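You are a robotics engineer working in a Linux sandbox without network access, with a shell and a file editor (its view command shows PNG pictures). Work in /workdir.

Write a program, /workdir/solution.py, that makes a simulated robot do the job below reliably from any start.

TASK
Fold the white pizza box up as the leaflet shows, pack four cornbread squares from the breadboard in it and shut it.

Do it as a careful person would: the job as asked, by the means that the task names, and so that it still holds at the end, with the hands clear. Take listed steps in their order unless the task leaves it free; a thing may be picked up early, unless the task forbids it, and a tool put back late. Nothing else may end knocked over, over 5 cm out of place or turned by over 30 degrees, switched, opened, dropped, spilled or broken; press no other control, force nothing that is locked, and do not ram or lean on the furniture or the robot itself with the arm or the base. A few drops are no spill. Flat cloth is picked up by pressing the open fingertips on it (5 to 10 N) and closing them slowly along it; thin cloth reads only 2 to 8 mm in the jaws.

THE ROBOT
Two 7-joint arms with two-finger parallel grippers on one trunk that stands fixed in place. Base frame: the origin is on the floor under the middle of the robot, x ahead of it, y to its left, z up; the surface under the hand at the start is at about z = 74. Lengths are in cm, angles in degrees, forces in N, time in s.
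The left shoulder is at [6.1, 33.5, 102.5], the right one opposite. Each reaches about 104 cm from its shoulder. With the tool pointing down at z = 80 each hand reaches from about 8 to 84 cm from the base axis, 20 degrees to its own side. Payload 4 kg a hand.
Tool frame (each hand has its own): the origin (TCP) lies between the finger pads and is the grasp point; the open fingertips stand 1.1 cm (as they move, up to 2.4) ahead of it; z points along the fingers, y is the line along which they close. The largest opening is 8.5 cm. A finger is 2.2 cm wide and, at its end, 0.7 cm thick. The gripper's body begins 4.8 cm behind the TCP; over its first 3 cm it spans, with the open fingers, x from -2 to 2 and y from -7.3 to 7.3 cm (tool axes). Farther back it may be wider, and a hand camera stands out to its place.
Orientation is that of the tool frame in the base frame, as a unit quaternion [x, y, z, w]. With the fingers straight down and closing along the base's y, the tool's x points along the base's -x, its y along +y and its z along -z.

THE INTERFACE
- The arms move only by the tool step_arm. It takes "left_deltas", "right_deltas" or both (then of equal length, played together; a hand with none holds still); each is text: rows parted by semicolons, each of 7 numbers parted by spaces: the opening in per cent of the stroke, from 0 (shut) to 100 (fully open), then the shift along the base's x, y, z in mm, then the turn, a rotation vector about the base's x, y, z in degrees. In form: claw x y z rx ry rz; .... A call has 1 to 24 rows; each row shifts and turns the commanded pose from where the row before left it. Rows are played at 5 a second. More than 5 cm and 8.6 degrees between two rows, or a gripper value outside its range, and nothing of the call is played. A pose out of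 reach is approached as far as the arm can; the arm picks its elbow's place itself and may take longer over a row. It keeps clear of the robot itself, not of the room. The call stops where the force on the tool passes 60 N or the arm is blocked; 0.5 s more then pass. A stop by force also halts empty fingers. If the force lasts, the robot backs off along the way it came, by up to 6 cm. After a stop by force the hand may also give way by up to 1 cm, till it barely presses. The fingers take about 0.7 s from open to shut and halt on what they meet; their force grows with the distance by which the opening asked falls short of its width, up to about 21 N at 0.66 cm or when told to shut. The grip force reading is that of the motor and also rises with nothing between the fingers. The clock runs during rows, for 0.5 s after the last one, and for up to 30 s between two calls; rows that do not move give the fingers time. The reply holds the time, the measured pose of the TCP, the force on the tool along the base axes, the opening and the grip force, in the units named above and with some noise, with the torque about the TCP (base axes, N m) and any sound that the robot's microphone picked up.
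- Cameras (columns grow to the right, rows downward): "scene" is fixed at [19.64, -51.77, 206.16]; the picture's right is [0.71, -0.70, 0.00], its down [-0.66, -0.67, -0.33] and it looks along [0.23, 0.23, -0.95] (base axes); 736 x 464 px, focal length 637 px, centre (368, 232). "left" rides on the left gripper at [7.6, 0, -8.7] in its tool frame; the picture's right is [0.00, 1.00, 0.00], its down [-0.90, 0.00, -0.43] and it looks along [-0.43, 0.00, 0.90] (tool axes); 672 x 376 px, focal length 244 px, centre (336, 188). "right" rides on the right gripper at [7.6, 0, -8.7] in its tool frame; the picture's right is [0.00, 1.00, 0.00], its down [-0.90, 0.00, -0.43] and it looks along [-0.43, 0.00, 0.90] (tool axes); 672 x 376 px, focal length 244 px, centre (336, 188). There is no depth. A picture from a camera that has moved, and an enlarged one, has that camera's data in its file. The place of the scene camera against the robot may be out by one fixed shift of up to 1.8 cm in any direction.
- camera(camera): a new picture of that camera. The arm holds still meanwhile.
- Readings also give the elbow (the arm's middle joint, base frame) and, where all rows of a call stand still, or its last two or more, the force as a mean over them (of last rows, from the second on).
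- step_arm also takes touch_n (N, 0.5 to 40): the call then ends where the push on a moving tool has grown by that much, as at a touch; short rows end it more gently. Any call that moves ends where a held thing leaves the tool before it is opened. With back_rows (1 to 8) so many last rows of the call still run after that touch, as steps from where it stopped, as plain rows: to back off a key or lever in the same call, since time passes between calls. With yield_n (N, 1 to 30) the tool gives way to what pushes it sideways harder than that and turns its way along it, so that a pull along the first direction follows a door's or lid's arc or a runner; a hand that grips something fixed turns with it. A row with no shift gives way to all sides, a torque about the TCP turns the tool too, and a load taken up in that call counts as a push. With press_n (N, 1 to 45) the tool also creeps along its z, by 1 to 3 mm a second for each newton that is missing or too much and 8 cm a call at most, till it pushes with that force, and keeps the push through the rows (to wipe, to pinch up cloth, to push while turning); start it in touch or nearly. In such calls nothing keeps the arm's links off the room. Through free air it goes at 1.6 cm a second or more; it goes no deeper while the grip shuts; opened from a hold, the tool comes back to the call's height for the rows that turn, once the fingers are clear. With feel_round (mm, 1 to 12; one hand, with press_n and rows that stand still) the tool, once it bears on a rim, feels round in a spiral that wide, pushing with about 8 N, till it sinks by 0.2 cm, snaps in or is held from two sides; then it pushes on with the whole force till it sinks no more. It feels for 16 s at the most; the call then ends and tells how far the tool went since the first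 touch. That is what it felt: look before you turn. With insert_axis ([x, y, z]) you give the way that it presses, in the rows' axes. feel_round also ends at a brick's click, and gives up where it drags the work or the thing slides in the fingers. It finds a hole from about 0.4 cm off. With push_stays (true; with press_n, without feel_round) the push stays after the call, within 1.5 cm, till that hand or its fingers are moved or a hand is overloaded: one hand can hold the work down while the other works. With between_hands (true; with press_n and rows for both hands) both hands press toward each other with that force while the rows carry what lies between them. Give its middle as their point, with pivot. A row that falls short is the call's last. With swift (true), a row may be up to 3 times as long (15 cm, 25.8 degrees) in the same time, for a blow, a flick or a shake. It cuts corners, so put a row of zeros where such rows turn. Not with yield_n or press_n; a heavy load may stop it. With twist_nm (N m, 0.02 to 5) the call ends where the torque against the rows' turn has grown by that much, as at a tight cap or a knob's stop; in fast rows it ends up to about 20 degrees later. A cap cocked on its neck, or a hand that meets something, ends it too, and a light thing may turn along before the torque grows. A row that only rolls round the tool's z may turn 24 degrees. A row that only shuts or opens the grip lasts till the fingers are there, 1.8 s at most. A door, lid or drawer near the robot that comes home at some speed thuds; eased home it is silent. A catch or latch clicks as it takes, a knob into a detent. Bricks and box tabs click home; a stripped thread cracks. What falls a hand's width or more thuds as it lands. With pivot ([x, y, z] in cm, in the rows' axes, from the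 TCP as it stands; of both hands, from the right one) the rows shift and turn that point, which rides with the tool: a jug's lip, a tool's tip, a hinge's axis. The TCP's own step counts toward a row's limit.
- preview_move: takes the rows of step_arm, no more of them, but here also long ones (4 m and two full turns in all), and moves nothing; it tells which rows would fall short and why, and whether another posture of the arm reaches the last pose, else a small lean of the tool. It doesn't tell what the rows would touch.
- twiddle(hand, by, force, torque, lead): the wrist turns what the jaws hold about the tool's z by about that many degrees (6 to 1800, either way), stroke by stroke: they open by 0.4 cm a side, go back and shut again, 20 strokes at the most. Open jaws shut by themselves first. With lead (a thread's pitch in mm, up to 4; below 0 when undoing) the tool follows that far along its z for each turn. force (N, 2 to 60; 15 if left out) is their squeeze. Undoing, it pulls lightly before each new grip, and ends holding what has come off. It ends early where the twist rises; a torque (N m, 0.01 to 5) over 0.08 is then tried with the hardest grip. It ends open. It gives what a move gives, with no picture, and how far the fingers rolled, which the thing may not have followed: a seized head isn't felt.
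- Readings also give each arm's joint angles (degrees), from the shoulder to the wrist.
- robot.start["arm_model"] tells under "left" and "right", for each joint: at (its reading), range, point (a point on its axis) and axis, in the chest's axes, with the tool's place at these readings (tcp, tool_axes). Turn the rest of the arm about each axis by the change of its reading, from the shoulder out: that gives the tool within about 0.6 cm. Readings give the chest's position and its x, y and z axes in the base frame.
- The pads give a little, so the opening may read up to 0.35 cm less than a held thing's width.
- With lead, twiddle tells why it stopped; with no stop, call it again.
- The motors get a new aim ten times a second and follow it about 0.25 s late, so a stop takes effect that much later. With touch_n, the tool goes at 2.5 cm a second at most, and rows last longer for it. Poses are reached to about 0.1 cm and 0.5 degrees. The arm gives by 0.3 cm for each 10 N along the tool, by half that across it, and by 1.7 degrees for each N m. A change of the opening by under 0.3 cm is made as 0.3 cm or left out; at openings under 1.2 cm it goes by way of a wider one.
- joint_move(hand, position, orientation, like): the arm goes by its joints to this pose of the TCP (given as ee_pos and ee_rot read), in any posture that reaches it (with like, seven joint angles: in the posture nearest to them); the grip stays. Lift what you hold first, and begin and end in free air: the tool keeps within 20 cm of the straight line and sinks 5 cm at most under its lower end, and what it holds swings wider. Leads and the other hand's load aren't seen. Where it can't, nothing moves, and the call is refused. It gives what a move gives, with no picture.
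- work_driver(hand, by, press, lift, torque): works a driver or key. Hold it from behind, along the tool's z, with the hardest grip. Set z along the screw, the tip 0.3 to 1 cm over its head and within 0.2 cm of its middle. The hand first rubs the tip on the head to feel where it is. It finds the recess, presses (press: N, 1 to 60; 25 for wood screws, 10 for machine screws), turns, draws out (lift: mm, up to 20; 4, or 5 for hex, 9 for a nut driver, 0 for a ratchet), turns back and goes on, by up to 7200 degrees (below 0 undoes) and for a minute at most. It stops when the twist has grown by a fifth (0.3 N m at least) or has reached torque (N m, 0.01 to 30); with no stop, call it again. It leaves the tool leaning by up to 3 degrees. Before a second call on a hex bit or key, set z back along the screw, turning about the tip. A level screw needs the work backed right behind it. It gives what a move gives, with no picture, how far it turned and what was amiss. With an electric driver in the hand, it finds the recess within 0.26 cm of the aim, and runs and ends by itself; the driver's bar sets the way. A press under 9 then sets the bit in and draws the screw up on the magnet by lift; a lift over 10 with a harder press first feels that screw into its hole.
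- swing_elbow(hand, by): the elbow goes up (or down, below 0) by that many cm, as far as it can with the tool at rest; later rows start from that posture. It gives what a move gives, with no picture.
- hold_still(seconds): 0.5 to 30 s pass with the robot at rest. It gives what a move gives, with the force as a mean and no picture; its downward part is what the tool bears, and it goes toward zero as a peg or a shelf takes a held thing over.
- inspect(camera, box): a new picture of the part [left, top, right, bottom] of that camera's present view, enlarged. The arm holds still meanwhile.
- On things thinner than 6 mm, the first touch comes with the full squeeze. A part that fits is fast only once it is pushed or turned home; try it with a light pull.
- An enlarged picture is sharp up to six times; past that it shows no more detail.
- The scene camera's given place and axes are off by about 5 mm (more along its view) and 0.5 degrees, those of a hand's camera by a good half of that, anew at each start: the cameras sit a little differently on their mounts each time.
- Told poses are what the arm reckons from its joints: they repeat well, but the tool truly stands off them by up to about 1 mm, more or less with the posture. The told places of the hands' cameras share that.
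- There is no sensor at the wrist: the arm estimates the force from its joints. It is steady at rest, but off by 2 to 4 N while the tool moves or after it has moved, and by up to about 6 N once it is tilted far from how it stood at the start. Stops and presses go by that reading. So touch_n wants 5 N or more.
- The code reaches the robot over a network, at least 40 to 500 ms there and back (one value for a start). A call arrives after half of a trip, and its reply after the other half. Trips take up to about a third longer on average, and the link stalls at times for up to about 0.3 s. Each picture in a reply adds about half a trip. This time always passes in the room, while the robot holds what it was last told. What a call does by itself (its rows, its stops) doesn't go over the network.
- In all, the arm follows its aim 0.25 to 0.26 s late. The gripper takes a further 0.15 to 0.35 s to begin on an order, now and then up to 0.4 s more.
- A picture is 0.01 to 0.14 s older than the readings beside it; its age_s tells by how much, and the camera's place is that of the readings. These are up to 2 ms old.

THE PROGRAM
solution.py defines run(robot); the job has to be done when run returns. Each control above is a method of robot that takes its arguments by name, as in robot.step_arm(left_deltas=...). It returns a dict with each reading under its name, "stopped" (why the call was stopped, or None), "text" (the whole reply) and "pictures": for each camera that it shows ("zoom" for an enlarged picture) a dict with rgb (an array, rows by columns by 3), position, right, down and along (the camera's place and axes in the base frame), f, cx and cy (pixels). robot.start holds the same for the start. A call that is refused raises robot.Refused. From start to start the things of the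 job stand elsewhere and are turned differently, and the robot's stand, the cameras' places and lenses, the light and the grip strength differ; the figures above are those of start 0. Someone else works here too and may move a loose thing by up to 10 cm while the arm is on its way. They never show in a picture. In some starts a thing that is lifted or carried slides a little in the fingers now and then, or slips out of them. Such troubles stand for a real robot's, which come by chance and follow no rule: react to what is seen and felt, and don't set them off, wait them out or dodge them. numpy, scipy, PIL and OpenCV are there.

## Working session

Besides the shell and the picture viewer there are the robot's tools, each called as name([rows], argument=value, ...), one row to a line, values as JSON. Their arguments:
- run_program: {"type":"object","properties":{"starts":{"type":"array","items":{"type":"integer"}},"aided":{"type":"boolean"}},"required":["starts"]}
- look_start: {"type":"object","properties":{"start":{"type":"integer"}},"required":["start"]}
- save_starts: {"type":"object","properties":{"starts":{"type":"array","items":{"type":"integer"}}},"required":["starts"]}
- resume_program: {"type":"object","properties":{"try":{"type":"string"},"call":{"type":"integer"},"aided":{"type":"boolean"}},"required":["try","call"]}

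Start 0 reads:
time_s: 0.0
left_ee_pos: [53.69, 8.63, 99.8]
left_ee_rot: [-0.001, 1.0, 0.0, 0.0]
left_ft_force: [0.0, 0.0, 0.0]
left_wrist_torque: [0.0, 0.0, 0.0]
left_grip_width: 8.51
left_gripper_force: 0.0
left_joint angles: [12.3, 35.9, -27.7, 69.1, 16.1, 78.7, 141.3]
left_elbow: [30.02, 28.42, 136.7]
right_ee_pos: [48.88, -23.84, 104.87]
right_ee_rot: [0.0, 1.0, 0.0, 0.001]
right_ft_force: [0.0, 0.0, 0.0]
right_wrist_torque: [0.0, 0.0, 0.0]
right_grip_width: 8.51
right_gripper_force: 0.0
right_joint angles: [-27.3, 31.3, -65.8, 82.7, 28.5, 84.0, 141.9]
right_elbow: [24.49, -43.61, 138.8]
chest position: [0.0, 0.01, 102.47]
chest axes: [[1.0, 0.0004, 0.0], [-0.0004, 1.0, 0.0], [0.0, 0.0, 1.0]]
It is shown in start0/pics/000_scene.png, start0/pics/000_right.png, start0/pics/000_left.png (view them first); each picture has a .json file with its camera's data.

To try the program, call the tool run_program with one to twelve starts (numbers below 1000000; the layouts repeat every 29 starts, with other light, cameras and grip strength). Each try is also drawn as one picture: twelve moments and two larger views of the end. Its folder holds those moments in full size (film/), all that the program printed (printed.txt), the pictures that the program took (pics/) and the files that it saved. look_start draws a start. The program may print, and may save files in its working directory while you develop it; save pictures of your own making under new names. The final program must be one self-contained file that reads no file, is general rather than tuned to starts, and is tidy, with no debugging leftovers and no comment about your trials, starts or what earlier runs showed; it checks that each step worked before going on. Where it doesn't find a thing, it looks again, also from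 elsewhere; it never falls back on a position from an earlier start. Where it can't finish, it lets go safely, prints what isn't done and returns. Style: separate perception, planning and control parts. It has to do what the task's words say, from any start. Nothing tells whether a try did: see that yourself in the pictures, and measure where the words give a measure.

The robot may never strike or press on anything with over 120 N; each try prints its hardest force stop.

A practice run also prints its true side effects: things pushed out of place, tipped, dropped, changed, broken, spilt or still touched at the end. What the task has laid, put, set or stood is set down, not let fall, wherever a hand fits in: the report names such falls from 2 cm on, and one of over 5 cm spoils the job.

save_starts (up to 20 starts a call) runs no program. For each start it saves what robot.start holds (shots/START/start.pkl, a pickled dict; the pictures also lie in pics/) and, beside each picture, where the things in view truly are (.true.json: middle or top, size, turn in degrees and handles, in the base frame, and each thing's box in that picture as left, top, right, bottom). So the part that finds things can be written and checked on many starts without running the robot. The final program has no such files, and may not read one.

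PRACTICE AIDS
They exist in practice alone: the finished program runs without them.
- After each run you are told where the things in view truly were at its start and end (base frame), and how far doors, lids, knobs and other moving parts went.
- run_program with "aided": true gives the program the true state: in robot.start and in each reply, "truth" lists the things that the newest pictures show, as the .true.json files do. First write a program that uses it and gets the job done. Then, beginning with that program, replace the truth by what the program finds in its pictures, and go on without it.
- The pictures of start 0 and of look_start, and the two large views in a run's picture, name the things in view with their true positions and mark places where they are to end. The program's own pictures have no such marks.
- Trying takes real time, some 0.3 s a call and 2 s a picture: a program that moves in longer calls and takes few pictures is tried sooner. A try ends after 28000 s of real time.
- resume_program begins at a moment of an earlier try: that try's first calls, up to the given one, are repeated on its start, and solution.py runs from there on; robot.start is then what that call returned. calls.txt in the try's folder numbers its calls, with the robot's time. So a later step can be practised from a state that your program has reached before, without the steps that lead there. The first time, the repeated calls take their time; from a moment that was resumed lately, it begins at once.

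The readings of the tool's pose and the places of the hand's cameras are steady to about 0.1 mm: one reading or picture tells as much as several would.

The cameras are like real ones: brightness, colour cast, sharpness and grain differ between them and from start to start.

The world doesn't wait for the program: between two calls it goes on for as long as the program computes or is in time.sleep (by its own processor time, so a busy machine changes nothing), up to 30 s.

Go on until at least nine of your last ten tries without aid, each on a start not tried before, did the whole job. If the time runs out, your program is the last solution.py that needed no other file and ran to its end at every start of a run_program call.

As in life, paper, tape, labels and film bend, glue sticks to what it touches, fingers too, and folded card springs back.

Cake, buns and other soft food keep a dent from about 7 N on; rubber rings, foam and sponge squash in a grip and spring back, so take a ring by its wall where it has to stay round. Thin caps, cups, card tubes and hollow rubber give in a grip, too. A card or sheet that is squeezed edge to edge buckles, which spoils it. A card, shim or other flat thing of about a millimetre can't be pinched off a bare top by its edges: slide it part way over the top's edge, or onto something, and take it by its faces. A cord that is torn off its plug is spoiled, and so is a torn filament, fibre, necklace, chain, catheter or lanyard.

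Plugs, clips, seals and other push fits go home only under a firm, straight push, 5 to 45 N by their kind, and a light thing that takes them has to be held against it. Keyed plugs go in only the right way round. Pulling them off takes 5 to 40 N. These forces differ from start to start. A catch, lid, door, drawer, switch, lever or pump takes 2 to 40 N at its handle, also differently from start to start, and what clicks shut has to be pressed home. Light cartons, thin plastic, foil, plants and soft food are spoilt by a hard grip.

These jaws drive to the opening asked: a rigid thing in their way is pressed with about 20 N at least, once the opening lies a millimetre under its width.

```bash
cd /workdir && ls -laR . | head -50 && cat start0/pics/*.json && nproc && free -g && python3 -V && pip list 2>/dev/null
```

```text
.:
total 16
drwxr-xr-x  4 agent agent 4096 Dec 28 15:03 .
drwxr-xr-x 22 root  root  4096 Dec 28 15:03 ..
drwxr-xr-x  2 agent agent 4096 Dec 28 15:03 pics
drwxr-xr-x  3 agent agent 4096 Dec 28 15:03 start0

./pics:
total 8
drwxr-xr-x 2 agent agent 4096 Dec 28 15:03 .
drwxr-xr-x 4 agent agent 4096 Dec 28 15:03 ..

./start0:
total 12
drwxr-xr-x 3 agent agent 4096 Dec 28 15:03 .
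drwxr-xr-x 4 agent agent 4096 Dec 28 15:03 ..
drwxr-xr-x 2 agent agent 4096 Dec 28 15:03 pics

./start0/pics:
total 1296
drwxr-xr-x 2 agent agent   4096 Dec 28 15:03 .
drwxr-xr-x 3 agent agent   4096 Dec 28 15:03 ..
-rw-r--r-- 1 agent agent    194 Jan  1  1970 000_left.json
-rw-r--r-- 1 agent agent 378941 Jan  1  1970 000_left.png
-rw-r--r-- 1 agent agent    193 Jan  1  1970 000_right.json
-rw-r--r-- 1 agent agent 406595 Jan  1  1970 000_right.png
-rw-r--r-- 1 agent agent    195 Jan  1  1970 000_scene.json
-rw-r--r-- 1 agent agent 513444 Jan  1  1970 000_scene.png
{"position": [45.98, 8.61, 108.51], "right": [-0.0009, 1.0, -0.0019], "down": [0.9027, 0.0016, 0.4302], "along": [0.4302, -0.0013, -0.9027], "f": 244.4, "cx": 336.0, "cy": 188.0, "age_s": 0.065}{"position": [41.28, -23.76, 113.5], "right": [0.0008, 1.0, -0.0017], "down": [0.9018, 0.0001, 0.4323], "along": [0.4323, -0.002, -0.9018], "f": 244.4, "cx": 336.0, "cy": 188.0, "age_s": 0.091}{"position": [19.64, -51.77, 206.16], "right": [0.7119, -0.7023, 0.0], "down": [-0.6639, -0.673, -0.3261], "along": [0.229, 0.2321, -0.9454], "f": 637.4, "cx": 368.0, "cy": 232.0, "age_s": 0.086}2
               total        used        free      shared  buff/cache   available
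Mem:               3           0           3           0           0           3
Swap:              0           0           0
Python 3.13.15
```

View /workdir/start0/pics/000_scene.png

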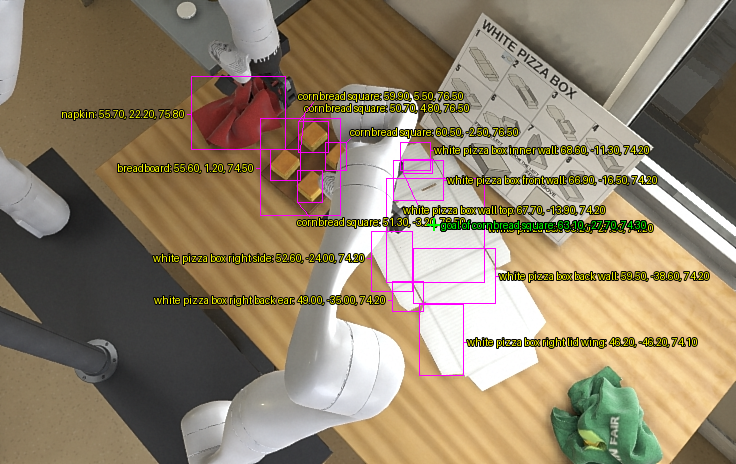

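View /workdir/start0/pics/000_right.png

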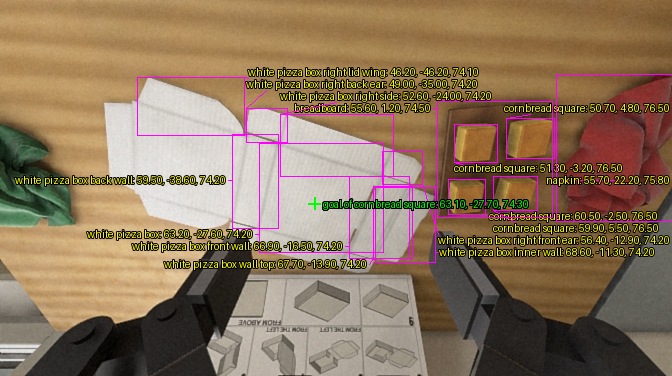

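View /workdir/start0/pics/000_left.png

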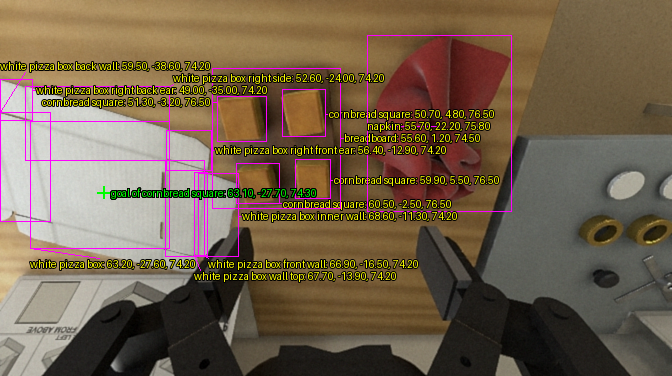

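save_starts(starts=[0,1,2,3,4,5,6,7,8,9,10,11,12,13,14,15,16,17,18,19])

```text
shots/0: start.pkl, pics/000_scene.true.json, pics/000_right.true.json, pics/000_left.true.json
shots/1: start.pkl, pics/000_scene.true.json, pics/000_right.true.json, pics/000_left.true.json
shots/2: start.pkl, pics/000_scene.true.json, pics/000_right.true.json, pics/000_left.true.json
shots/3: start.pkl, pics/000_scene.true.json, pics/000_right.true.json, pics/000_left.true.json
shots/4: start.pkl, pics/000_scene.true.json, pics/000_right.true.json, pics/000_left.true.json
shots/5: start.pkl, pics/000_scene.true.json, pics/000_right.true.json, pics/000_left.true.json
shots/6: start.pkl, pics/000_scene.true.json, pics/000_right.true.json, pics/000_left.true.json
shots/7: start.pkl, pics/000_scene.true.json, pics/000_right.true.json, pics/000_left.true.json
shots/8: start.pkl, pics/000_scene.true.json, pics/000_right.true.json, pics/000_left.true.json
shots/9: start.pkl, pics/000_scene.true.json, pics/000_right.true.json, pics/000_left.true.json
shots/10: start.pkl, pics/000_scene.true.json, pics/000_right.true.json, pics/000_left.true.json
shots/11: start.pkl, pics/000_scene.true.json, pics/000_right.true.json, pics/000_left.true.json
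shots/12: start.pkl, pics/000_scene.true.json, pics/000_right.true.json, pics/000_left.true.json
shots/13: start.pkl, pics/000_scene.true.json, pics/000_right.true.json, pics/000_left.true.json
shots/14: start.pkl, pics/000_scene.true.json, pics/000_right.true.json, pics/000_left.true.json
shots/15: start.pkl, pics/000_scene.true.json, pics/000_right.true.json, pics/000_left.true.json
shots/16: start.pkl, pics/000_scene.true.json, pics/000_right.true.json, pics/000_left.true.json
shots/17: start.pkl, pics/000_scene.true.json, pics/000_right.true.json, pics/000_left.true.json
shots/18: start.pkl, pics/000_scene.true.json, pics/000_right.true.json, pics/000_left.true.json
shots/19: start.pkl, pics/000_scene.true.json, pics/000_right.true.json, pics/000_left.true.json
```

```bash
cd /workdir && ls -R shots | head -40; python3 -c "import numpy, scipy, cv2, PIL; print(numpy.__version__, scipy.__version__, cv2.__version__, PIL.__version__)"; python3 -c "import matplotlib; print(matplotlib.__version__)"; python3 -c "import mujoco"
```

```text
shots:
0
1
10
11
12
13
14
15
16
17
18
19
2
3
4
5
6
7
8
9

shots/0:
pics
start.pkl

shots/0/pics:
000_left.json
000_left.png
000_left.true.json
000_right.json
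000_right.png
000_right.true.json
000_scene.json
000_scene.png
000_scene.true.json

shots/1:
pics
start.pkl
2.3.5 1.16.1 4.12.0 12.3.0Traceback (most recent call last):
  File "<string>", line 1, in <module>
    import matplotlib; print(matplotlib.__version__)
    ^^^^^^^^^^^^^^^^^
ModuleNotFoundError: No module named 'matplotlib'
```

```bash
cd /workdir && cat shots/0/pics/000_scene.true.json; echo; cat shots/1/pics/000_scene.true.json; python3 -c "
import pickle
d=pickle.load(open('shots/0/start.pkl','rb'))
for k,v in d.items():
    if k=='pictures':
        for c,p in v.items(): print(c,{a:(b if a!='rgb' else b.shape) for a,b in p.items()})
    else: print(k,':',v)
"
```

```text
{"time_s": 0.0, "things": [{"name": "white pizza box", "centre": [63.2, -27.6, 74.2], "size": [17.3, 18.3, 0.3], "yaw": 161.0, "tilt": 0, "foot_top_z": [74.0, 74.3], "box": [386, 178, 484, 282]}, {"name": "cornbread square", "centre": [50.7, 4.8, 76.5], "size": [4.6, 5.2, 3.0], "yaw": 98.0, "tilt": 0, "foot_top_z": [75.0, 78.0], "box": [270, 149, 300, 180]}, {"name": "white pizza box inside", "top": [63.1, -27.7, 74.3], "size": [14.6, 14.6], "yaw": 161.0}, {"name": "cornbread square", "centre": [60.5, -2.5, 76.5], "size": [4.6, 5.2, 3.0], "yaw": 97.0, "tilt": 0, "foot_top_z": [75.0, 78.0], "box": [325, 142, 346, 170]}, {"name": "cornbread square", "centre": [51.3, -3.2, 76.5], "size": [4.6, 5.2, 3.0], "yaw": 94.0, "tilt": 0, "foot_top_z": [75.0, 78.0], "box": [297, 170, 322, 202]}, {"name": "cornbread square", "centre": [59.9, 5.5, 76.5], "size": [4.6, 5.2, 3.0], "yaw": 92.0, "tilt": 0, "foot_top_z": [75.0, 78.0], "box": [298, 121, 328, 152]}, {"name": "breadboard", "centre": [55.6, 1.2, 74.5], "size": [15.0, 19.0, 1.0], "yaw": 95.0, "tilt": 0, "foot_top_z": [74.0, 75.0], "box": [260, 118, 340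, 215]}, {"name": "napkin", "centre": [55.7, 22.2, 75.8], "corners": [[43.8, 18.3, 75.5], [65.3, 18.4, 74.1], [64.5, 27.9, 74.8], [44.6, 31.0, 74.1]], "top_z": 80.1, "own_corners": [[59.8, 24.4, 74.1], [65.3, 18.4, 74.1], [57.2, 13.4, 74.1], [44.6, 31.0, 74.1]], "lies_open": 0.29, "box": [191, 76, 285, 149]}, {"name": "white pizza box right side", "centre": [52.6, -24.0, 74.2], "moves": "turns", "axis": [0.32, 0.95, 0.0], "pivot": [55.0, -24.8, 74.2], "now": -0.0, "shut_open": [90.0, 0.0], "box": [371, 231, 412, 291]}, {"name": "white pizza box right back ear", "centre": [49.0, -35.0, 74.2], "handles": [[48.7, -37.1, 74.2]], "moves": "turns", "axis": [-0.95, 0.32, 0.0], "pivot": [49.8, -32.4, 74.2], "now": -0.0, "shut_open": [90.0, 0.0], "box": [392, 281, 423, 311]}, {"name": "white pizza box right front ear", "centre": [56.4, -12.9, 74.2], "handles": [[57.5, -10.9, 74.2]], "moves": "turns", "axis": [0.95, -0.32, 0.0], "pivot": [55.4, -15.6, 74.2], "now": -0.0, "shut_open": [90.0, 0.0]}, {"name": "white pizza box back wall", "centre": [59.5, -38.6, 74.2], "moves": "turns", "axis": [-0.95, 0.32, 0.0], "pivot": [60.2, -36.2, 74.2], "now": -0.1, "shut_open": [90.0, 0.0], "box": [413, 248, 495, 303]}, {"name": "white pizza box inner wall", "centre": [68.6, -11.3, 74.2], "handles": [[69.1, -9.8, 74.2]], "moves": "turns", "axis": [0.95, -0.32, 0.0], "pivot": [67.8, -13.6, 74.2], "now": 0.0, "shut_open": [90.0, 0.0], "box": [400, 142, 430, 170]}, {"name": "white pizza box front wall", "centre": [66.9, -16.5, 74.2], "moves": "turns", "axis": [0.95, -0.32, 0.0], "pivot": [66.1, -18.9, 74.2], "now": -0.0, "shut_open": [90.0, 0.0], "box": [393, 160, 443, 200]}, {"name": "white pizza box wall top", "centre": [67.7, -13.9, 74.2], "moves": "turns", "axis": [0.95, -0.32, 0.0], "pivot":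 [67.6, -14.2, 74.2], "now": -0.0, "shut_open": [90.0, 0.0], "box": [403, 159, 432, 173]}, {"name": "white pizza box right lid wing", "centre": [46.2, -46.2, 74.1], "handles": [[44.6, -46.8, 74.1]], "moves": "turns", "axis": [0.32, 0.95, 0.0], "pivot": [48.2, -46.5, 74.1], "now": 0.0, "shut_open": [90.0, 0.0], "box": [419, 304, 463, 375]}]}
{"time_s": 0.0, "things": [{"name": "white pizza box", "centre": [60.8, -18.3, 74.1], "size": [17.3, 18.3, 0.3], "yaw": 166.0, "tilt": 0, "foot_top_z": [74.0, 74.3], "box": [327, 226, 414, 288]}, {"name": "cornbread square", "centre": [68.2, 7.6, 76.5], "size": [4.6, 5.2, 3.0], "yaw": 90.0, "tilt": 0, "foot_top_z": [75.0, 78.0], "box": [357, 165, 380, 185]}, {"name": "white pizza box inside", "top": [60.7, -18.4, 74.3], "size": [14.6, 14.6], "yaw": 166.0}, {"name": "cornbread square", "centre": [59.3, 15.9, 76.5], "size": [4.6, 5.2, 3.0], "yaw": 91.0, "tilt": 0, "foot_top_z": [75.0, 78.0], "box": [319, 153, 339, 173]}, {"name": "cornbread square", "centre": [59.0, 7.9, 76.5], "size": [4.6, 5.2, 3.0], "yaw": 87.0, "tilt": 0, "foot_top_z": [75.0, 78.0], "box": [322, 170, 345, 190]}, {"name": "cornbread square", "centre": [68.5, 15.6, 76.5], "size": [4.6, 5.2, 3.0], "yaw": 85.0, "tilt": 0, "foot_top_z": [75.0, 78.0], "box": [351, 149, 372, 168]}, {"name": "white pizza box right side", "centre": [50.0, -15.6, 74.1], "moves": "turns", "axis": [0.24, 0.97, 0.0], "pivot": [52.4, -16.2, 74.1], "now": 0.0, "shut_open": [90.0, 0.0], "box": [303, 229, 330, 288]}, {"name": "white pizza box right back ear", "centre": [47.2, -26.8, 74.1], "handles": [[47.1, -28.9, 74.1]], "moves": "turns", "axis": [-0.97, 0.24, 0.0], "pivot": [47.8, -24.1, 74.1], "now": 0.0, "shut_open": [90.0, 0.0], "box": [303, 287, 326, 311]}, {"name": "white pizza box back wall",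 "centre": [57.9, -29.5, 74.1], "moves": "turns", "axis": [-0.97, 0.24, 0.0], "pivot": [58.5, -27.2, 74.1], "now": -0.0, "shut_open": [90.0, 0.0], "box": [327, 286, 416, 309]}, {"name": "white pizza box right front ear", "centre": [52.9, -4.2, 74.1], "handles": [[53.8, -2.1, 74.1]], "moves": "turns", "axis": [0.97, -0.24, 0.0], "pivot": [52.1, -7.0, 74.1], "now": -0.0, "shut_open": [90.0, 0.0], "box": [309, 212, 329, 229]}, {"name": "white pizza box front wall", "centre": [63.6, -7.0, 74.1], "moves": "turns", "axis": [0.97, -0.24, 0.0], "pivot": [63.0, -9.4, 74.1], "now": -0.0, "shut_open": [90.0, 0.0], "box": [329, 213, 405, 228]}, {"name": "white pizza box right lid wing", "centre": [45.3, -38.2, 74.1], "handles": [[43.7, -38.9, 74.1]], "moves": "turns", "axis": [0.24, 0.97, 0.0], "pivot": [47.3, -38.3, 74.1], "now": 0.0, "shut_open": [90.0, 0.0], "box": [302, 310, 329, 388]}, {"name": "napkin", "centre": [60.7, 32.2, 75.8], "corners": [[48.8, 28.3, 75.5], [70.3, 28.4, 74.1], [69.5, 37.9, 74.8], [49.6, 41.0, 74.1]], "top_z": 80.1, "own_corners": [[64.8, 34.4, 74.1], [70.3, 28.4, 74.1], [62.2, 23.3, 74.1], [49.6, 41.0, 74.1]], "lies_open": 0.29, "box": [275, 117, 355, 156]}, {"name": "white pizza box wall top", "centre": [64.3, -4.3, 74.1], "moves": "turns", "axis": [0.97, -0.24, 0.0], "pivot": [64.2, -4.6, 74.1], "now": -0.0, "shut_open": [90.0, 0.0], "box": [331, 211, 401, 214]}, {"name": "white pizza box left side", "centre": [71.5, -21.0, 74.1], "moves": "turns", "axis": [-0.24, -0.97, 0.0], "pivot": [69.2, -20.4, 74.1], "now": 0.0, "shut_open": [90.0, 0.0], "box": [405, 227, 437, 286]}, {"name": "white pizza box lid", "centre": [55.2, -40.3, 74.1], "moves": "turns", "axis": [-0.97, 0.24, 0.0], "pivot": [57.3, -31.9, 74.1], "now": 0.0, "shut_open": [90.0, 0.0], "box":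 [325, 306, 426, 392]}]}stopped : None
text : time_s: 0.0
left_ee_pos: [53.69, 8.63, 99.8]
left_ee_rot: [-0.001, 1.0, 0.0, 0.0]
left_ft_force: [0.0, 0.0, 0.0]
left_wrist_torque: [0.0, 0.0, 0.0]
left_grip_width: 8.51
left_gripper_force: 0.0
left_joint angles: [12.3, 35.9, -27.7, 69.1, 16.1, 78.7, 141.3]
left_elbow: [30.02, 28.42, 136.7]
right_ee_pos: [48.88, -23.84, 104.87]
right_ee_rot: [0.0, 1.0, 0.0, 0.001]
right_ft_force: [0.0, 0.0, 0.0]
right_wrist_torque: [0.0, 0.0, 0.0]
right_grip_width: 8.51
right_gripper_force: 0.0
right_joint angles: [-27.3, 31.3, -65.8, 82.7, 28.5, 84.0, 141.9]
right_elbow: [24.49, -43.61, 138.8]
chest position: [0.0, 0.01, 102.47]
chest axes: [[1.0, 0.0004, 0.0], [-0.0004, 1.0, 0.0], [0.0, 0.0, 1.0]]
time_s : 0.0
left_ee_pos : [53.69, 8.63, 99.8]
left_ee_rot : [-0.001, 1.0, 0.0, 0.0]
left_ft_force : [0.0, 0.0, 0.0]
left_wrist_torque : [0.0, 0.0, 0.0]
left_grip_width : 8.51
left_gripper_force : 0.0
left_joint angles : [12.3, 35.9, -27.7, 69.1, 16.1, 78.7, 141.3]
left_elbow : [30.02, 28.42, 136.7]
right_ee_pos : [48.88, -23.84, 104.87]
right_ee_rot : [0.0, 1.0, 0.0, 0.001]
right_ft_force : [0.0, 0.0, 0.0]
right_wrist_torque : [0.0, 0.0, 0.0]
right_grip_width : 8.51
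right_gripper_force : 0.0
right_joint angles : [-27.3, 31.3, -65.8, 82.7, 28.5, 84.0, 141.9]
right_elbow : [24.49, -43.61, 138.8]
chest position : [0.0, 0.01, 102.47]
chest axes : [[1.0, 0.0004, 0.0], [-0.0004, 1.0, 0.0], [0.0, 0.0, 1.0]]
scene {'position': array([ 19.64, -51.77, 206.16]), 'right': array([ 0.7119, -0.7023,  0.    ]), 'down': array([-0.6639, -0.673 , -0.3261]), 'along': array([ 0.229 ,  0.2321, -0.9454]), 'f': 637.4, 'cx': 368.0, 'cy': 232.0, 'age_s': 0.086, 'rgb': (464, 736, 3)}
right {'position': array([ 41.28, -23.76, 113.5 ]), 'right': array([ 8.0e-04,  1.0e+00, -1.7e-03]), 'down': array([9.018e-01, 1.000e-04, 4.323e-01]), 'along': array([ 0.4323, -0.002 , -0.9018]), 'f': 244.4, 'cx': 336.0, 'cy': 188.0, 'age_s': 0.091, 'rgb': (376, 672, 3)}
left {'position': array([ 45.98,   8.61, 108.51]), 'right': array([-9.0e-04,  1.0e+00, -1.9e-03]), 'down': array([0.9027, 0.0016, 0.4302]), 'along': array([ 0.4302, -0.0013, -0.9027]), 'f': 244.4, 'cx': 336.0, 'cy': 188.0, 'age_s': 0.065, 'rgb': (376, 672, 3)}
arm_model : {'left': {'at': [12.31, 35.88, -27.72, 69.15, 16.09, 78.68, 141.33], 'range': [[-175.0, 175.0], [-126.0, 126.0], [-175.0, 175.0], [2.0, 145.0], [-175.0, 175.0], [-117.0, 117.0], [-175.0, 175.0]], 'point': [[6.0, 33.0, -12.84], [6.11, 33.52, 0.0], [18.3, 31.52, 17.05], [29.99, 28.39, 34.27], [45.6, 15.14, 30.35], [53.7, 8.64, 28.27], [53.68, 8.62, 11.52]], 'axis': [[0.0, 0.0, -1.0], [0.2131, 0.977, 0.0], [0.5726, -0.1249, 0.8103], [0.5569, 0.7846, -0.2726], [0.7661, -0.612, -0.1964], [0.624, 0.7814, -0.0008], [-0.0006, -0.0006, -1.0]], 'slides': [False, False, False, False, False, False, False], 'tcp': [53.68, 8.61, -2.68], 'tool_axes': [[-1.0, -0.001, 0.0006], [-0.001, 1.0, -0.0006], [-0.0006, -0.0006, -1.0]]}, 'right': {'at': [-27.34, 31.26, -65.76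, 82.71, 28.46, 84.04, 141.89], 'range': [[-175.0, 175.0], [-126.0, 126.0], [-175.0, 175.0], [2.0, 145.0], [-175.0, 175.0], [-117.0, 117.0], [-175.0, 175.0]], 'point': [[6.0, -33.0, -12.84], [5.75, -33.48, 0.0], [15.16, -39.06, 17.98], [24.53, -43.61, 36.27], [40.53, -30.37, 34.43], [48.82, -23.85, 33.34], [48.83, -23.84, 16.6]], 'axis': [[0.0, 0.0, 1.0], [0.4593, 0.8883, 0.0], [-0.4609, 0.2383, -0.8548], [-0.5039, 0.7226, 0.4731], [-0.7831, -0.6134, 0.1028], [-0.6167, 0.7872, -0.0011], [-0.0014, 0.0002, 1.0]], 'slides': [False, False, False, False, False, False, False], 'tcp': [48.85, -23.85, 2.39], 'tool_axes': [[-1.0, 0.0006, -0.0014], [0.0006, 1.0, -0.0002], [0.0014, -0.0002, -1.0]]}}
```

save_starts(starts=[20,21,22,23,24,25,26,27,28])

```text
shots/20: start.pkl, pics/000_scene.true.json, pics/000_right.true.json, pics/000_left.true.json
shots/21: start.pkl, pics/000_scene.true.json, pics/000_right.true.json, pics/000_left.true.json
shots/22: start.pkl, pics/000_scene.true.json, pics/000_right.true.json, pics/000_left.true.json
shots/23: start.pkl, pics/000_scene.true.json, pics/000_right.true.json, pics/000_left.true.json
shots/24: start.pkl, pics/000_scene.true.json, pics/000_right.true.json, pics/000_left.true.json
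shots/25: start.pkl, pics/000_scene.true.json, pics/000_right.true.json, pics/000_left.true.json
shots/26: start.pkl, pics/000_scene.true.json, pics/000_right.true.json, pics/000_left.true.json
shots/27: start.pkl, pics/000_scene.true.json, pics/000_right.true.json, pics/000_left.true.json
shots/28: start.pkl, pics/000_scene.true.json, pics/000_right.true.json, pics/000_left.true.json
```

```bash
cd /workdir && mkdir -p tools work && cat > tools/summ.py <<'EOF'
import json,pickle,numpy as np
for s in range(29):
    T={}
    cb=[]
    for c in ['scene','left','right']:
        for t in json.load(open(f'shots/{s}/pics/000_{c}.true.json'))['things']:
            if t['name']=='cornbread square':
                if t['centre'] not in [x['centre'] for x in cb]: cb.append(t)
            else: T[t['name']]=t
    d=pickle.load(open(f'shots/{s}/start.pkl','rb'))
    b=T.get('white pizza box'); bb=T.get('breadboard')
    print(s,'box',b['centre'],b['yaw'],b['size'],'board',bb['centre'],bb['yaw'],bb['size'],len(cb),cb[0]['size'],[n for n in T if 'pizza' not in n and n!='breadboard'],'L',d['left_ee_pos'],'R',d['right_ee_pos'],'cam',d['pictures']['scene']['position'],d['pictures']['scene']['f'],d['pictures']['left']['f'],d['chest position'])
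EOF
python3 tools/summ.py
python3 - <<'EOF'
from PIL import Image
import pickle
for k in range(3):
    W=Image.new('RGB',(736*3,464*4))
    for i in range(12):
        s=k*12+i
        if s>28: break
        d=pickle.load(open(f'/workdir/shots/{s}/start.pkl','rb'))
        W.paste(Image.fromarray(d['pictures']['scene']['rgb']),(736*(i%3),464*(i//3)))
    W.save(f'/workdir/work/scenes{k}.png')
EOF
```

```text
0 box [63.2, -27.6, 74.2] 161.0 [17.3, 18.3, 0.3] board [55.6, 1.2, 74.5] 95.0 [15.0, 19.0, 1.0] 4 [4.6, 5.2, 3.0] ['napkin'] L [53.69, 8.63, 99.8] R [48.88, -23.84, 104.87] cam [ 19.64 -51.77 206.16] 637.4 244.4 [0.0, 0.01, 102.47]Traceback (most recent call last):
  File "/workdir/tools/summ.py", line 12, in <module>
    print(s,'box',b['centre'],b['yaw'],b['size'],'board',bb['centre'],bb['yaw'],bb['size'],len(cb),cb[0]['size'],[n for n in T if 'pizza' not in n and n!='breadboard'],'L',d['left_ee_pos'],'R',d['right_ee_pos'],'cam',d['pictures']['scene']['position'],d['pictures']['scene']['f'],d['pictures']['left']['f'],d['chest position'])
                                                         ~~^^^^^^^^^^
TypeError: 'NoneType' object is not subscriptable
```

View /workdir/work/scenes0.png

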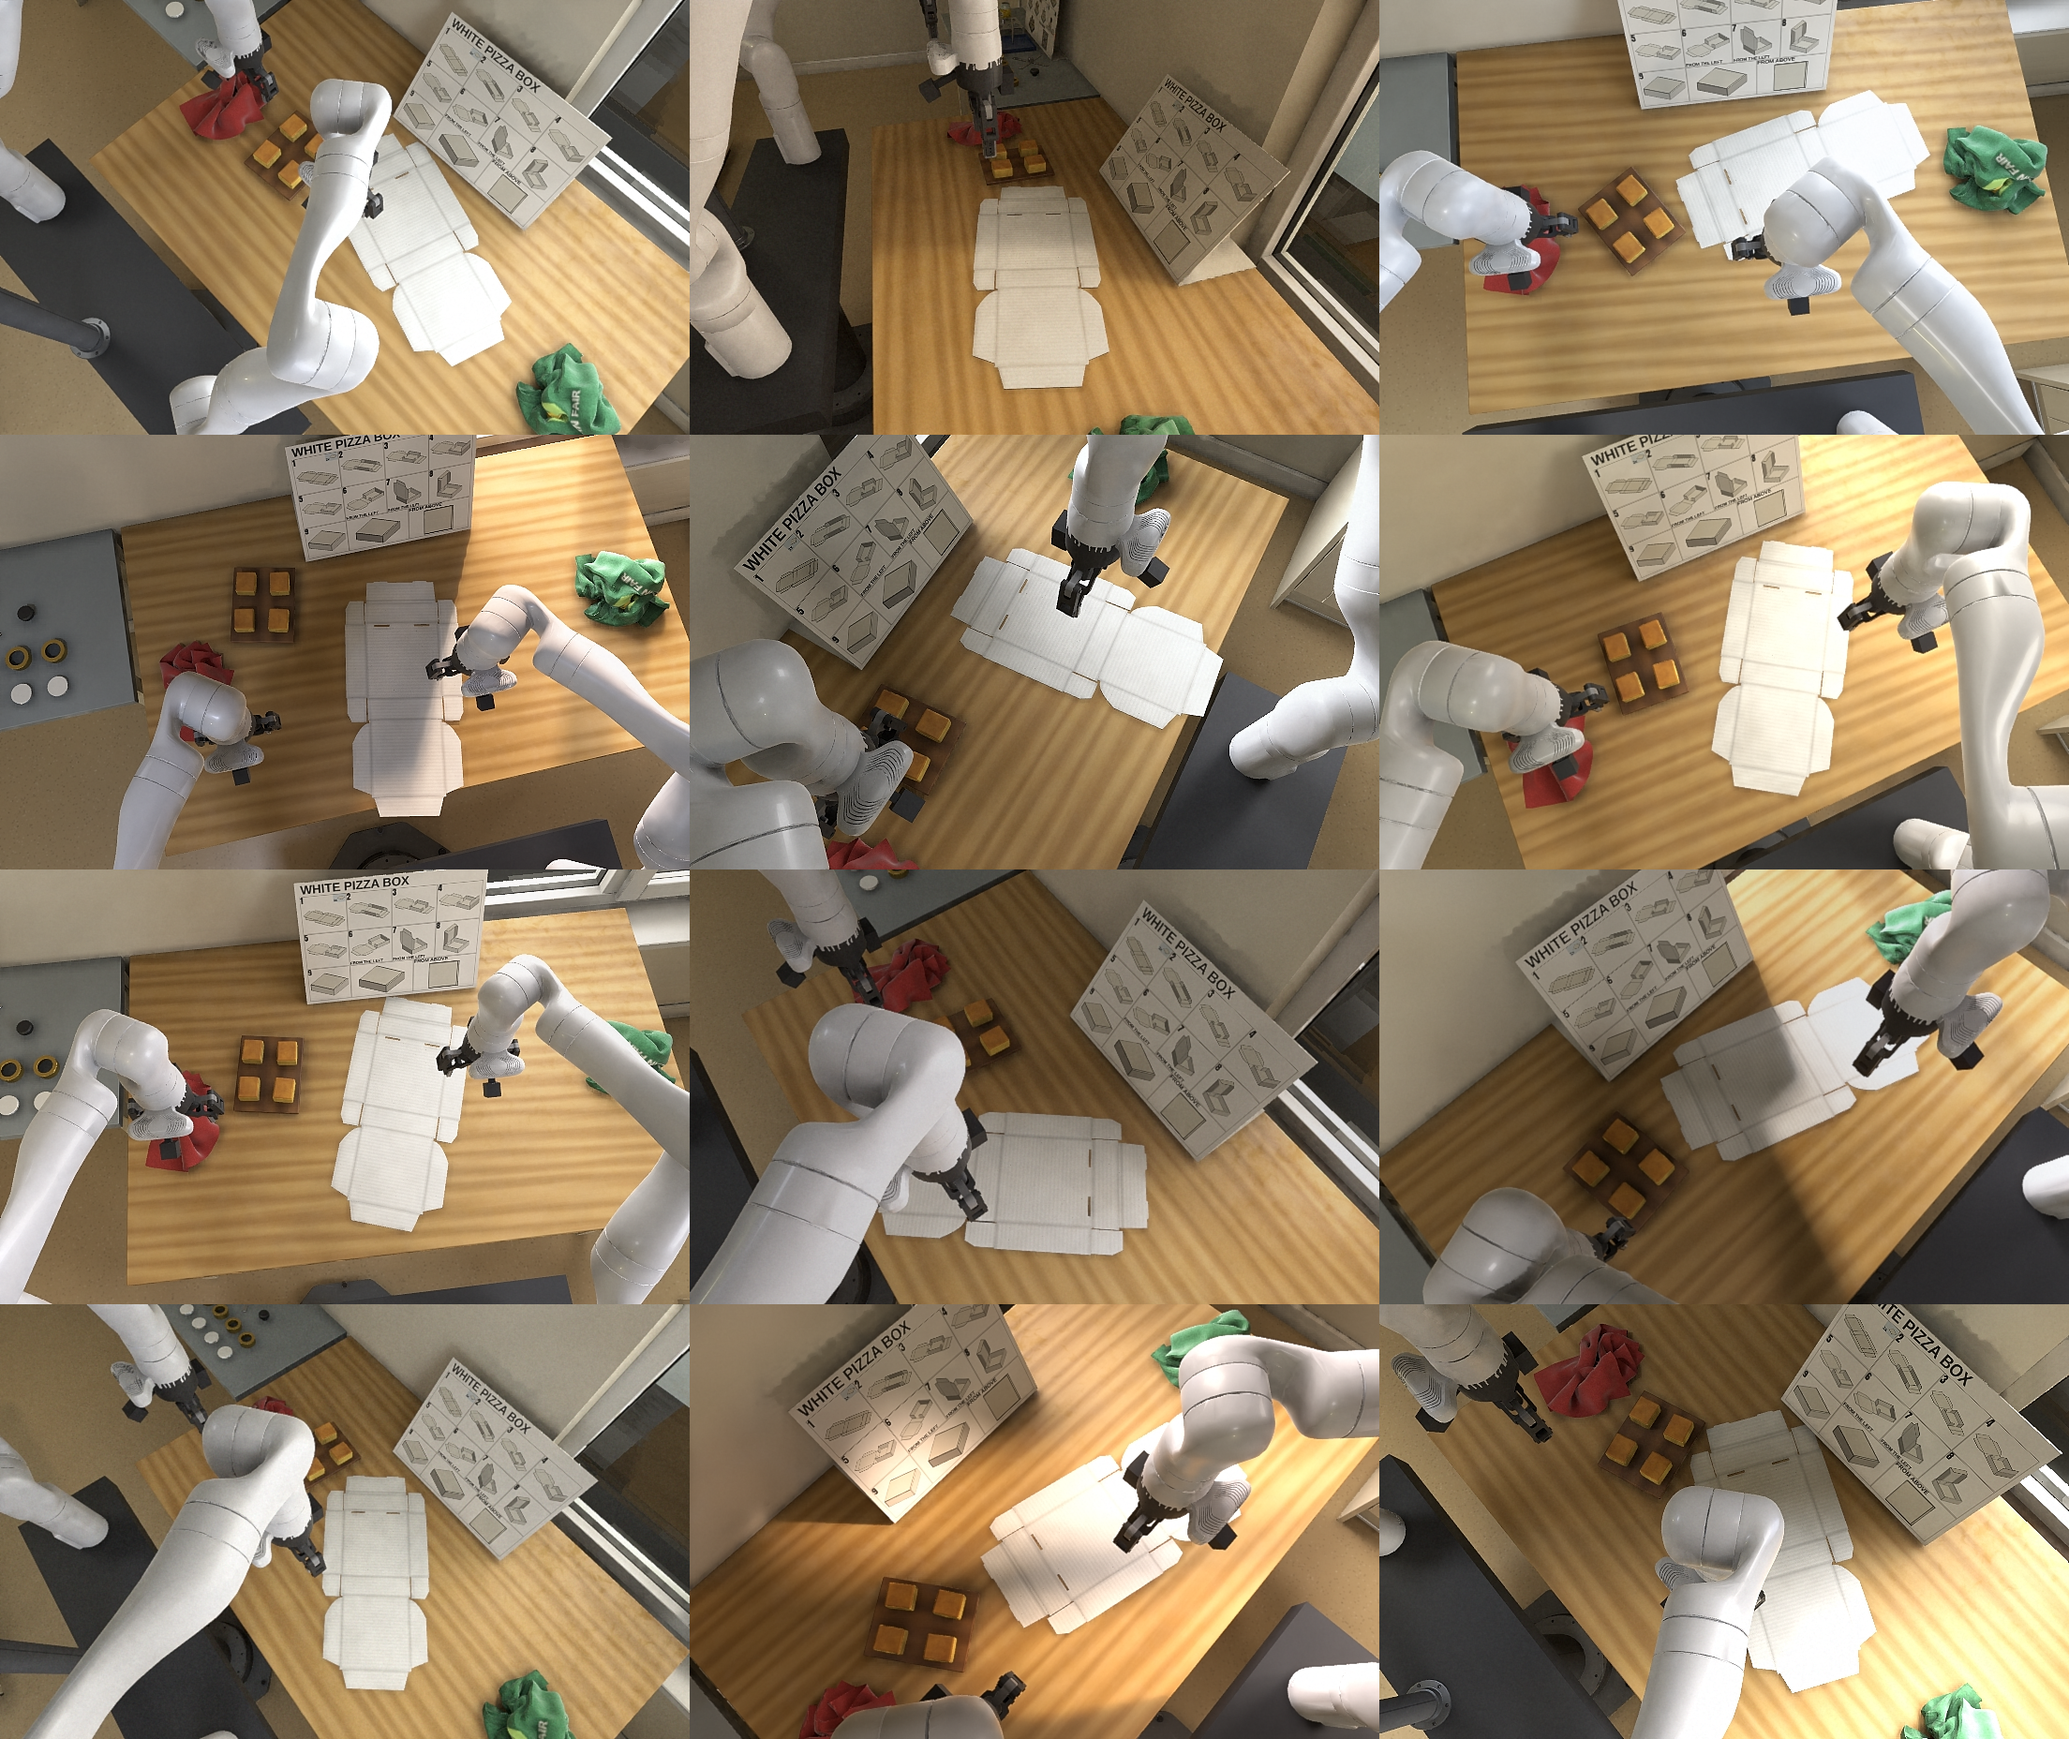

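```bash
cd /workdir && cat > tools/summ.py <<'EOF'
import json,pickle,numpy as np
for s in range(29):
    T={}
    cb=[]
    for c in ['scene','left','right']:
        for t in json.load(open(f'shots/{s}/pics/000_{c}.true.json'))['things']:
            if t['name']=='cornbread square':
                if t['centre'] not in [x['centre'] for x in cb]: cb.append(t)
            else: T[t['name']]=t
    d=pickle.load(open(f'shots/{s}/start.pkl','rb'))
    b=T.get('white pizza box'); bb=T.get('breadboard',{'centre':np.round(np.mean([x['centre'] for x in cb],0),1),'yaw':None,'size':None})
    print(s,'box',b['centre'],b['yaw'],b['size'][:2],'board',bb['centre'],bb['yaw'],len(cb),cb[0]['size'],[(n,T[n]['centre'][:2]) for n in T if 'pizza' not in n and n!='breadboard'],'L',d['left_ee_pos'],'R',d['right_ee_pos'],'cam',d['pictures']['scene']['position'],d['pictures']['scene']['f'],d['pictures']['left']['f'],d['chest position'])
EOF
python3 tools/summ.py
```

```text
0 box [63.2, -27.6, 74.2] 161.0 [17.3, 18.3] board [55.6, 1.2, 74.5] 95.0 4 [4.6, 5.2, 3.0] [('napkin', [55.7, 22.2])] L [53.69, 8.63, 99.8] R [48.88, -23.84, 104.87] cam [ 19.64 -51.77 206.16] 637.4 244.4 [0.0, 0.01, 102.47]
1 box [60.8, -18.3, 74.1] 166.0 [17.3, 18.3] board [63.8 11.8 76.5] None 4 [4.6, 5.2, 3.0] [('napkin', [60.7, 32.2])] L [47.07, 27.24, 107.79] R [50.85, -19.1, 103.25] cam [ 41.96 -83.9  142.68] 450.4 244.4 [0.0, 0.01, 102.48]
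2 box [59.9, -22.7, 74.2] -166.0 [17.3, 18.3] board [55.3, 8.5, 74.5] -57.0 4 [4.6, 5.2, 3.0] [('napkin', [55.7, 32.2])] L [50.4, 20.33, 97.97] R [42.3, -18.12, 106.6] cam [ 35.27  -7.57 181.89] 537.3 244.4 [0.0, 0.0, 102.48]
3 box [61.1, -10.9, 74.2] 79.0 [17.3, 18.3] board [81.6 18.7 76.5] None 4 [4.6, 5.2, 3.0] [('napkin', [65.7, 37.2])] L [48.1, 25.3, 102.03] R [51.52, -17.37, 99.41] cam [ 30.39  10.89 211.16] 637.4 244.4 [-0.01, 0.0, 102.46]
4 box [52.9, -38.7, 74.2] 95.0 [17.3, 18.3] board [64.8, -2.9, 74.5] 95.0 4 [4.6, 5.2, 3.0] [('napkin', [55.7, 22.2])] L [54.05, 5.55, 106.77] R [44.01, -31.88, 105.83] cam [ 32.5    3.74 169.61] 539.8 244.4 [0.01, -0.01, 102.48]
5 box [57.1, -29.4, 74.2] 57.0 [17.3, 18.3] board [62.6, 2.8, 74.5] -94.0 4 [4.6, 5.2, 3.0] [('napkin', [55.7, 27.2])] L [52.36, 14.58, 101.32] R [47.64, -36.94, 100.74] cam [ 36.43  -5.53 176.71] 508.9 244.4 [-0.01, -0.01, 102.47]
6 box [64.3, -20.0, 74.2] 73.0 [17.3, 18.3] board [68.1 12.  76.5] None 4 [4.6, 5.2, 3.0] [] L [48.7, 24.04, 106.47] R [55.62, -28.95, 97.66] cam [ 15.02   0.62 205.66] 637.4 244.4 [0.0, -0.01, 102.48]
7 box [63.8, -25.8, 74.2] 51.0 [17.3, 18.3] board [68.1, 9.3, 74.5] -97.0 4 [4.6, 5.2, 3.0] [('napkin', [65.7, 32.2])] L [52.92, 12.19, 101.89] R [48.48, -24.55, 107.4] cam [ 46.21 -44.   170.58] 529.4 244.4 [-0.0, 0.01, 102.49]
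8 box [59.3, -11.8, 74.2] 160.0 [17.3, 18.3] board [64.3, 20.8, 74.5] -84.0 4 [4.6, 5.2, 3.0] [('napkin', [55.7, 42.2])] L [50.62, 32.51, 98.71] R [43.03, -16.19, 105.89] cam [ 36.99  20.54 171.34] 544.7 244.4 [-0.0, 0.01, 102.49]
9 box [63.5, -16.7, 74.2] 140.0 [17.3, 18.3] board [68.0, 13.7, 74.5] 85.0 4 [4.6, 5.2, 3.0] [('napkin', [60.7, 32.2])] L [42.92, 16.55, 107.58] R [43.09, -15.92, 106.82] cam [ 37.07 -38.44 169.71] 410.6 244.4 [-0.0, 0.0, 102.47]
10 box [55.1, -26.9, 74.2] 165.0 [17.3, 18.3] board [66.8  6.3 76.5] None 4 [4.6, 5.2, 3.0] [] L [45.25, 8.18, 108.3] R [47.06, -27.24, 103.74] cam [ 42.14   0.5  173.86] 553.9 244.4 [-0.01, 0.0, 102.48]
11 box [67.9, -14.2, 74.1] 155.0 [17.3, 18.3] board [58.5, 11.8, 74.5] -70.0 4 [4.6, 5.2, 3.0] [] L [43.67, 14.51, 107.5] R [50.63, -19.79, 98.04] cam [ 44.63 -26.17 172.29] 532.1 244.4 [-0.01, -0.01, 102.46]
12 box [66.0, -15.7, 74.2] 177.0 [17.3, 18.3] board [66.1, 18.8, 74.5] -16.0 4 [4.6, 5.2, 3.0] [('napkin', [55.7, 42.2])] L [48.83, 23.79, 99.84] R [43.91, -13.8, 107.9] cam [ 36.2   10.88 173.54] 546.3 244.4 [0.0, -0.0, 102.48]
13 box [52.2, -25.3, 74.1] 166.0 [17.3, 18.3] board [62.   6.9 76.5] None 4 [4.6, 5.2, 3.0] [] L [43.06, 16.21, 105.47] R [48.65, -24.23, 100.83] cam [ 32.7   -9.16 174.13] 493.3 244.4 [-0.01, -0.0, 102.47]
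14 box [64.4, -17.7, 74.2] 113.0 [17.3, 18.3] board [64.8, 14.8, 74.5] 167.0 4 [4.6, 5.2, 3.0] [] L [51.63, 17.16, 103.93] R [51.57, -17.35, 100.0] cam [  -2.55 -134.27  169.18] 637.4 244.4 [0.01, 0.01, 102.48]
15 box [60.5, -30.0, 74.2] 147.0 [17.3, 18.3] board [58.4, 7.1, 74.5] -80.0 4 [4.6, 5.2, 3.0] [('napkin', [55.7, 27.2])] L [44.28, 12.21, 105.83] R [46.25, -28.57, 103.53] cam [ 20.81 -51.47 204.96] 637.4 244.4 [-0.01, -0.01, 102.49]
16 box [51.3, -27.5, 74.1] -163.0 [17.3, 18.3] board [54.9, 8.7, 74.5] 146.0 4 [4.6, 5.2, 3.0] [] L [44.83, 10.43, 106.08] R [46.72, -27.83, 103.17] cam [ 34.77  -4.61 178.76] 446.6 244.4 [-0.0, 0.0, 102.48]
17 box [60.9, -28.3, 74.2] 164.0 [17.3, 18.3] board [61.0, 0.7, 74.5] 83.0 4 [4.6, 5.2, 3.0] [('napkin', [60.7, 22.2])] L [52.07, 15.6, 101.91] R [46.53, -28.22, 107.45] cam [ 44.33 -19.27 177.22] 484.0 244.4 [0.01, -0.01, 102.48]
18 box [63.9, -18.5, 74.2] -158.0 [17.3, 18.3] board [71.2 13.6 76.5] None 4 [4.6, 5.2, 3.0] [('napkin', [65.7, 37.2])] L [48.75, 24.06, 105.21] R [51.03, -18.72, 98.99] cam [ 48.61  13.44 175.95] 602.9 244.4 [-0.01, -0.02, 102.46]
19 box [57.2, -20.4, 74.2] 105.0 [17.3, 18.3] board [60.6, 14.9, 74.5] -81.0 4 [4.6, 5.2, 3.0] [('napkin', [55.7, 37.2])] L [49.08, 23.27, 102.61] R [44.54, -11.34, 104.2] cam [ 24.49 -17.6  206.75] 637.4 244.4 [0.0, 0.01, 102.48]
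20 box [64.0, -26.1, 74.1] 180.0 [17.3, 18.3] board [64.9, 7.2, 74.5] 171.0 4 [4.6, 5.2, 3.0] [('napkin', [60.7, 27.2])] L [44.02, 13.59, 105.0] R [48.13, -25.27, 104.18] cam [ 44.31   7.66 171.33] 521.7 244.4 [0.0, -0.0, 102.47]
21 box [60.5, -21.9, 74.2] 114.0 [17.3, 18.3] board [71.5  5.3 76.5] None 4 [4.6, 5.2, 3.0] [('napkin', [60.7, 27.2])] L [52.39, 14.51, 99.28] R [55.28, -29.62, 98.58] cam [ 30.39   2.93 169.74] 571.5 244.4 [0.01, -0.01, 102.47]
22 box [68.2, -9.1, 74.1] 157.0 [17.3, 18.3] board [71.7, 20.0, 74.5] -89.0 4 [4.6, 5.2, 3.0] [('napkin', [65.7, 37.2])] L [44.94, 30.52, 104.25] R [50.23, -20.84, 103.95] cam [ 47.93 -21.46 176.42] 465.6 244.4 [-0.01, 0.01, 102.48]
23 box [68.1, -28.4, 74.1] 168.0 [17.3, 18.3] board [68.3, 7.0, 74.5] -108.0 4 [4.6, 5.2, 3.0] [('napkin', [60.7, 27.2])] L [50.98, 18.77, 98.61] R [42.03, -18.65, 107.44] cam [ 42.92 -25.09 178.61] 613.3 244.4 [-0.0, 0.01, 102.5]
24 box [70.0, -28.9, 74.1] 146.0 [17.3, 18.3] board [65.5, 1.6, 74.5] 83.0 4 [4.6, 5.2, 3.0] [('napkin', [65.7, 22.2])] L [50.78, 19.39, 98.94] R [46.78, -27.64, 101.14] cam [ 48.57 -53.76 172.09] 437.2 244.4 [-0.0, 0.02, 102.46]
25 box [61.6, -26.9, 74.2] 142.0 [17.3, 18.3] board [60.3, 11.2, 74.5] 80.0 4 [4.6, 5.2, 3.0] [('napkin', [55.7, 32.2])] L [52.73, 13.11, 103.06] R [47.58, -26.35, 106.73] cam [ 25.01 -56.69 205.52] 569.1 244.4 [0.01, -0.0, 102.5]
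26 box [61.5, -17.1, 74.2] 119.0 [17.3, 18.3] board [66.2, 12.0, 74.5] -6.0 4 [4.6, 5.2, 3.0] [('napkin', [65.7, 32.2])] L [49.23, 23.0, 104.02] R [48.76, -23.99, 105.24] cam [ 44.51  -0.57 176.39] 431.6 244.4 [-0.0, 0.01, 102.47]
27 box [66.6, -25.8, 74.2] -179.0 [17.3, 18.3] board [69.6, 7.8, 74.5] -74.0 4 [4.6, 5.2, 3.0] [('napkin', [65.7, 27.2])] L [50.82, 19.16, 101.08] R [50.09, -21.26, 106.05] cam [ 44.    -9.19 176.56] 501.1 244.4 [-0.0, -0.0, 102.48]
28 box [61.2, -29.1, 74.2] 34.0 [17.3, 18.3] board [80.1  1.7 76.5] None 4 [4.6, 5.2, 3.0] [] L [43.31, 15.37, 106.82] R [48.42, -24.71, 104.72] cam [ 47.02  -1.17 173.16] 450.1 244.4 [0.01, -0.01, 102.46]
```

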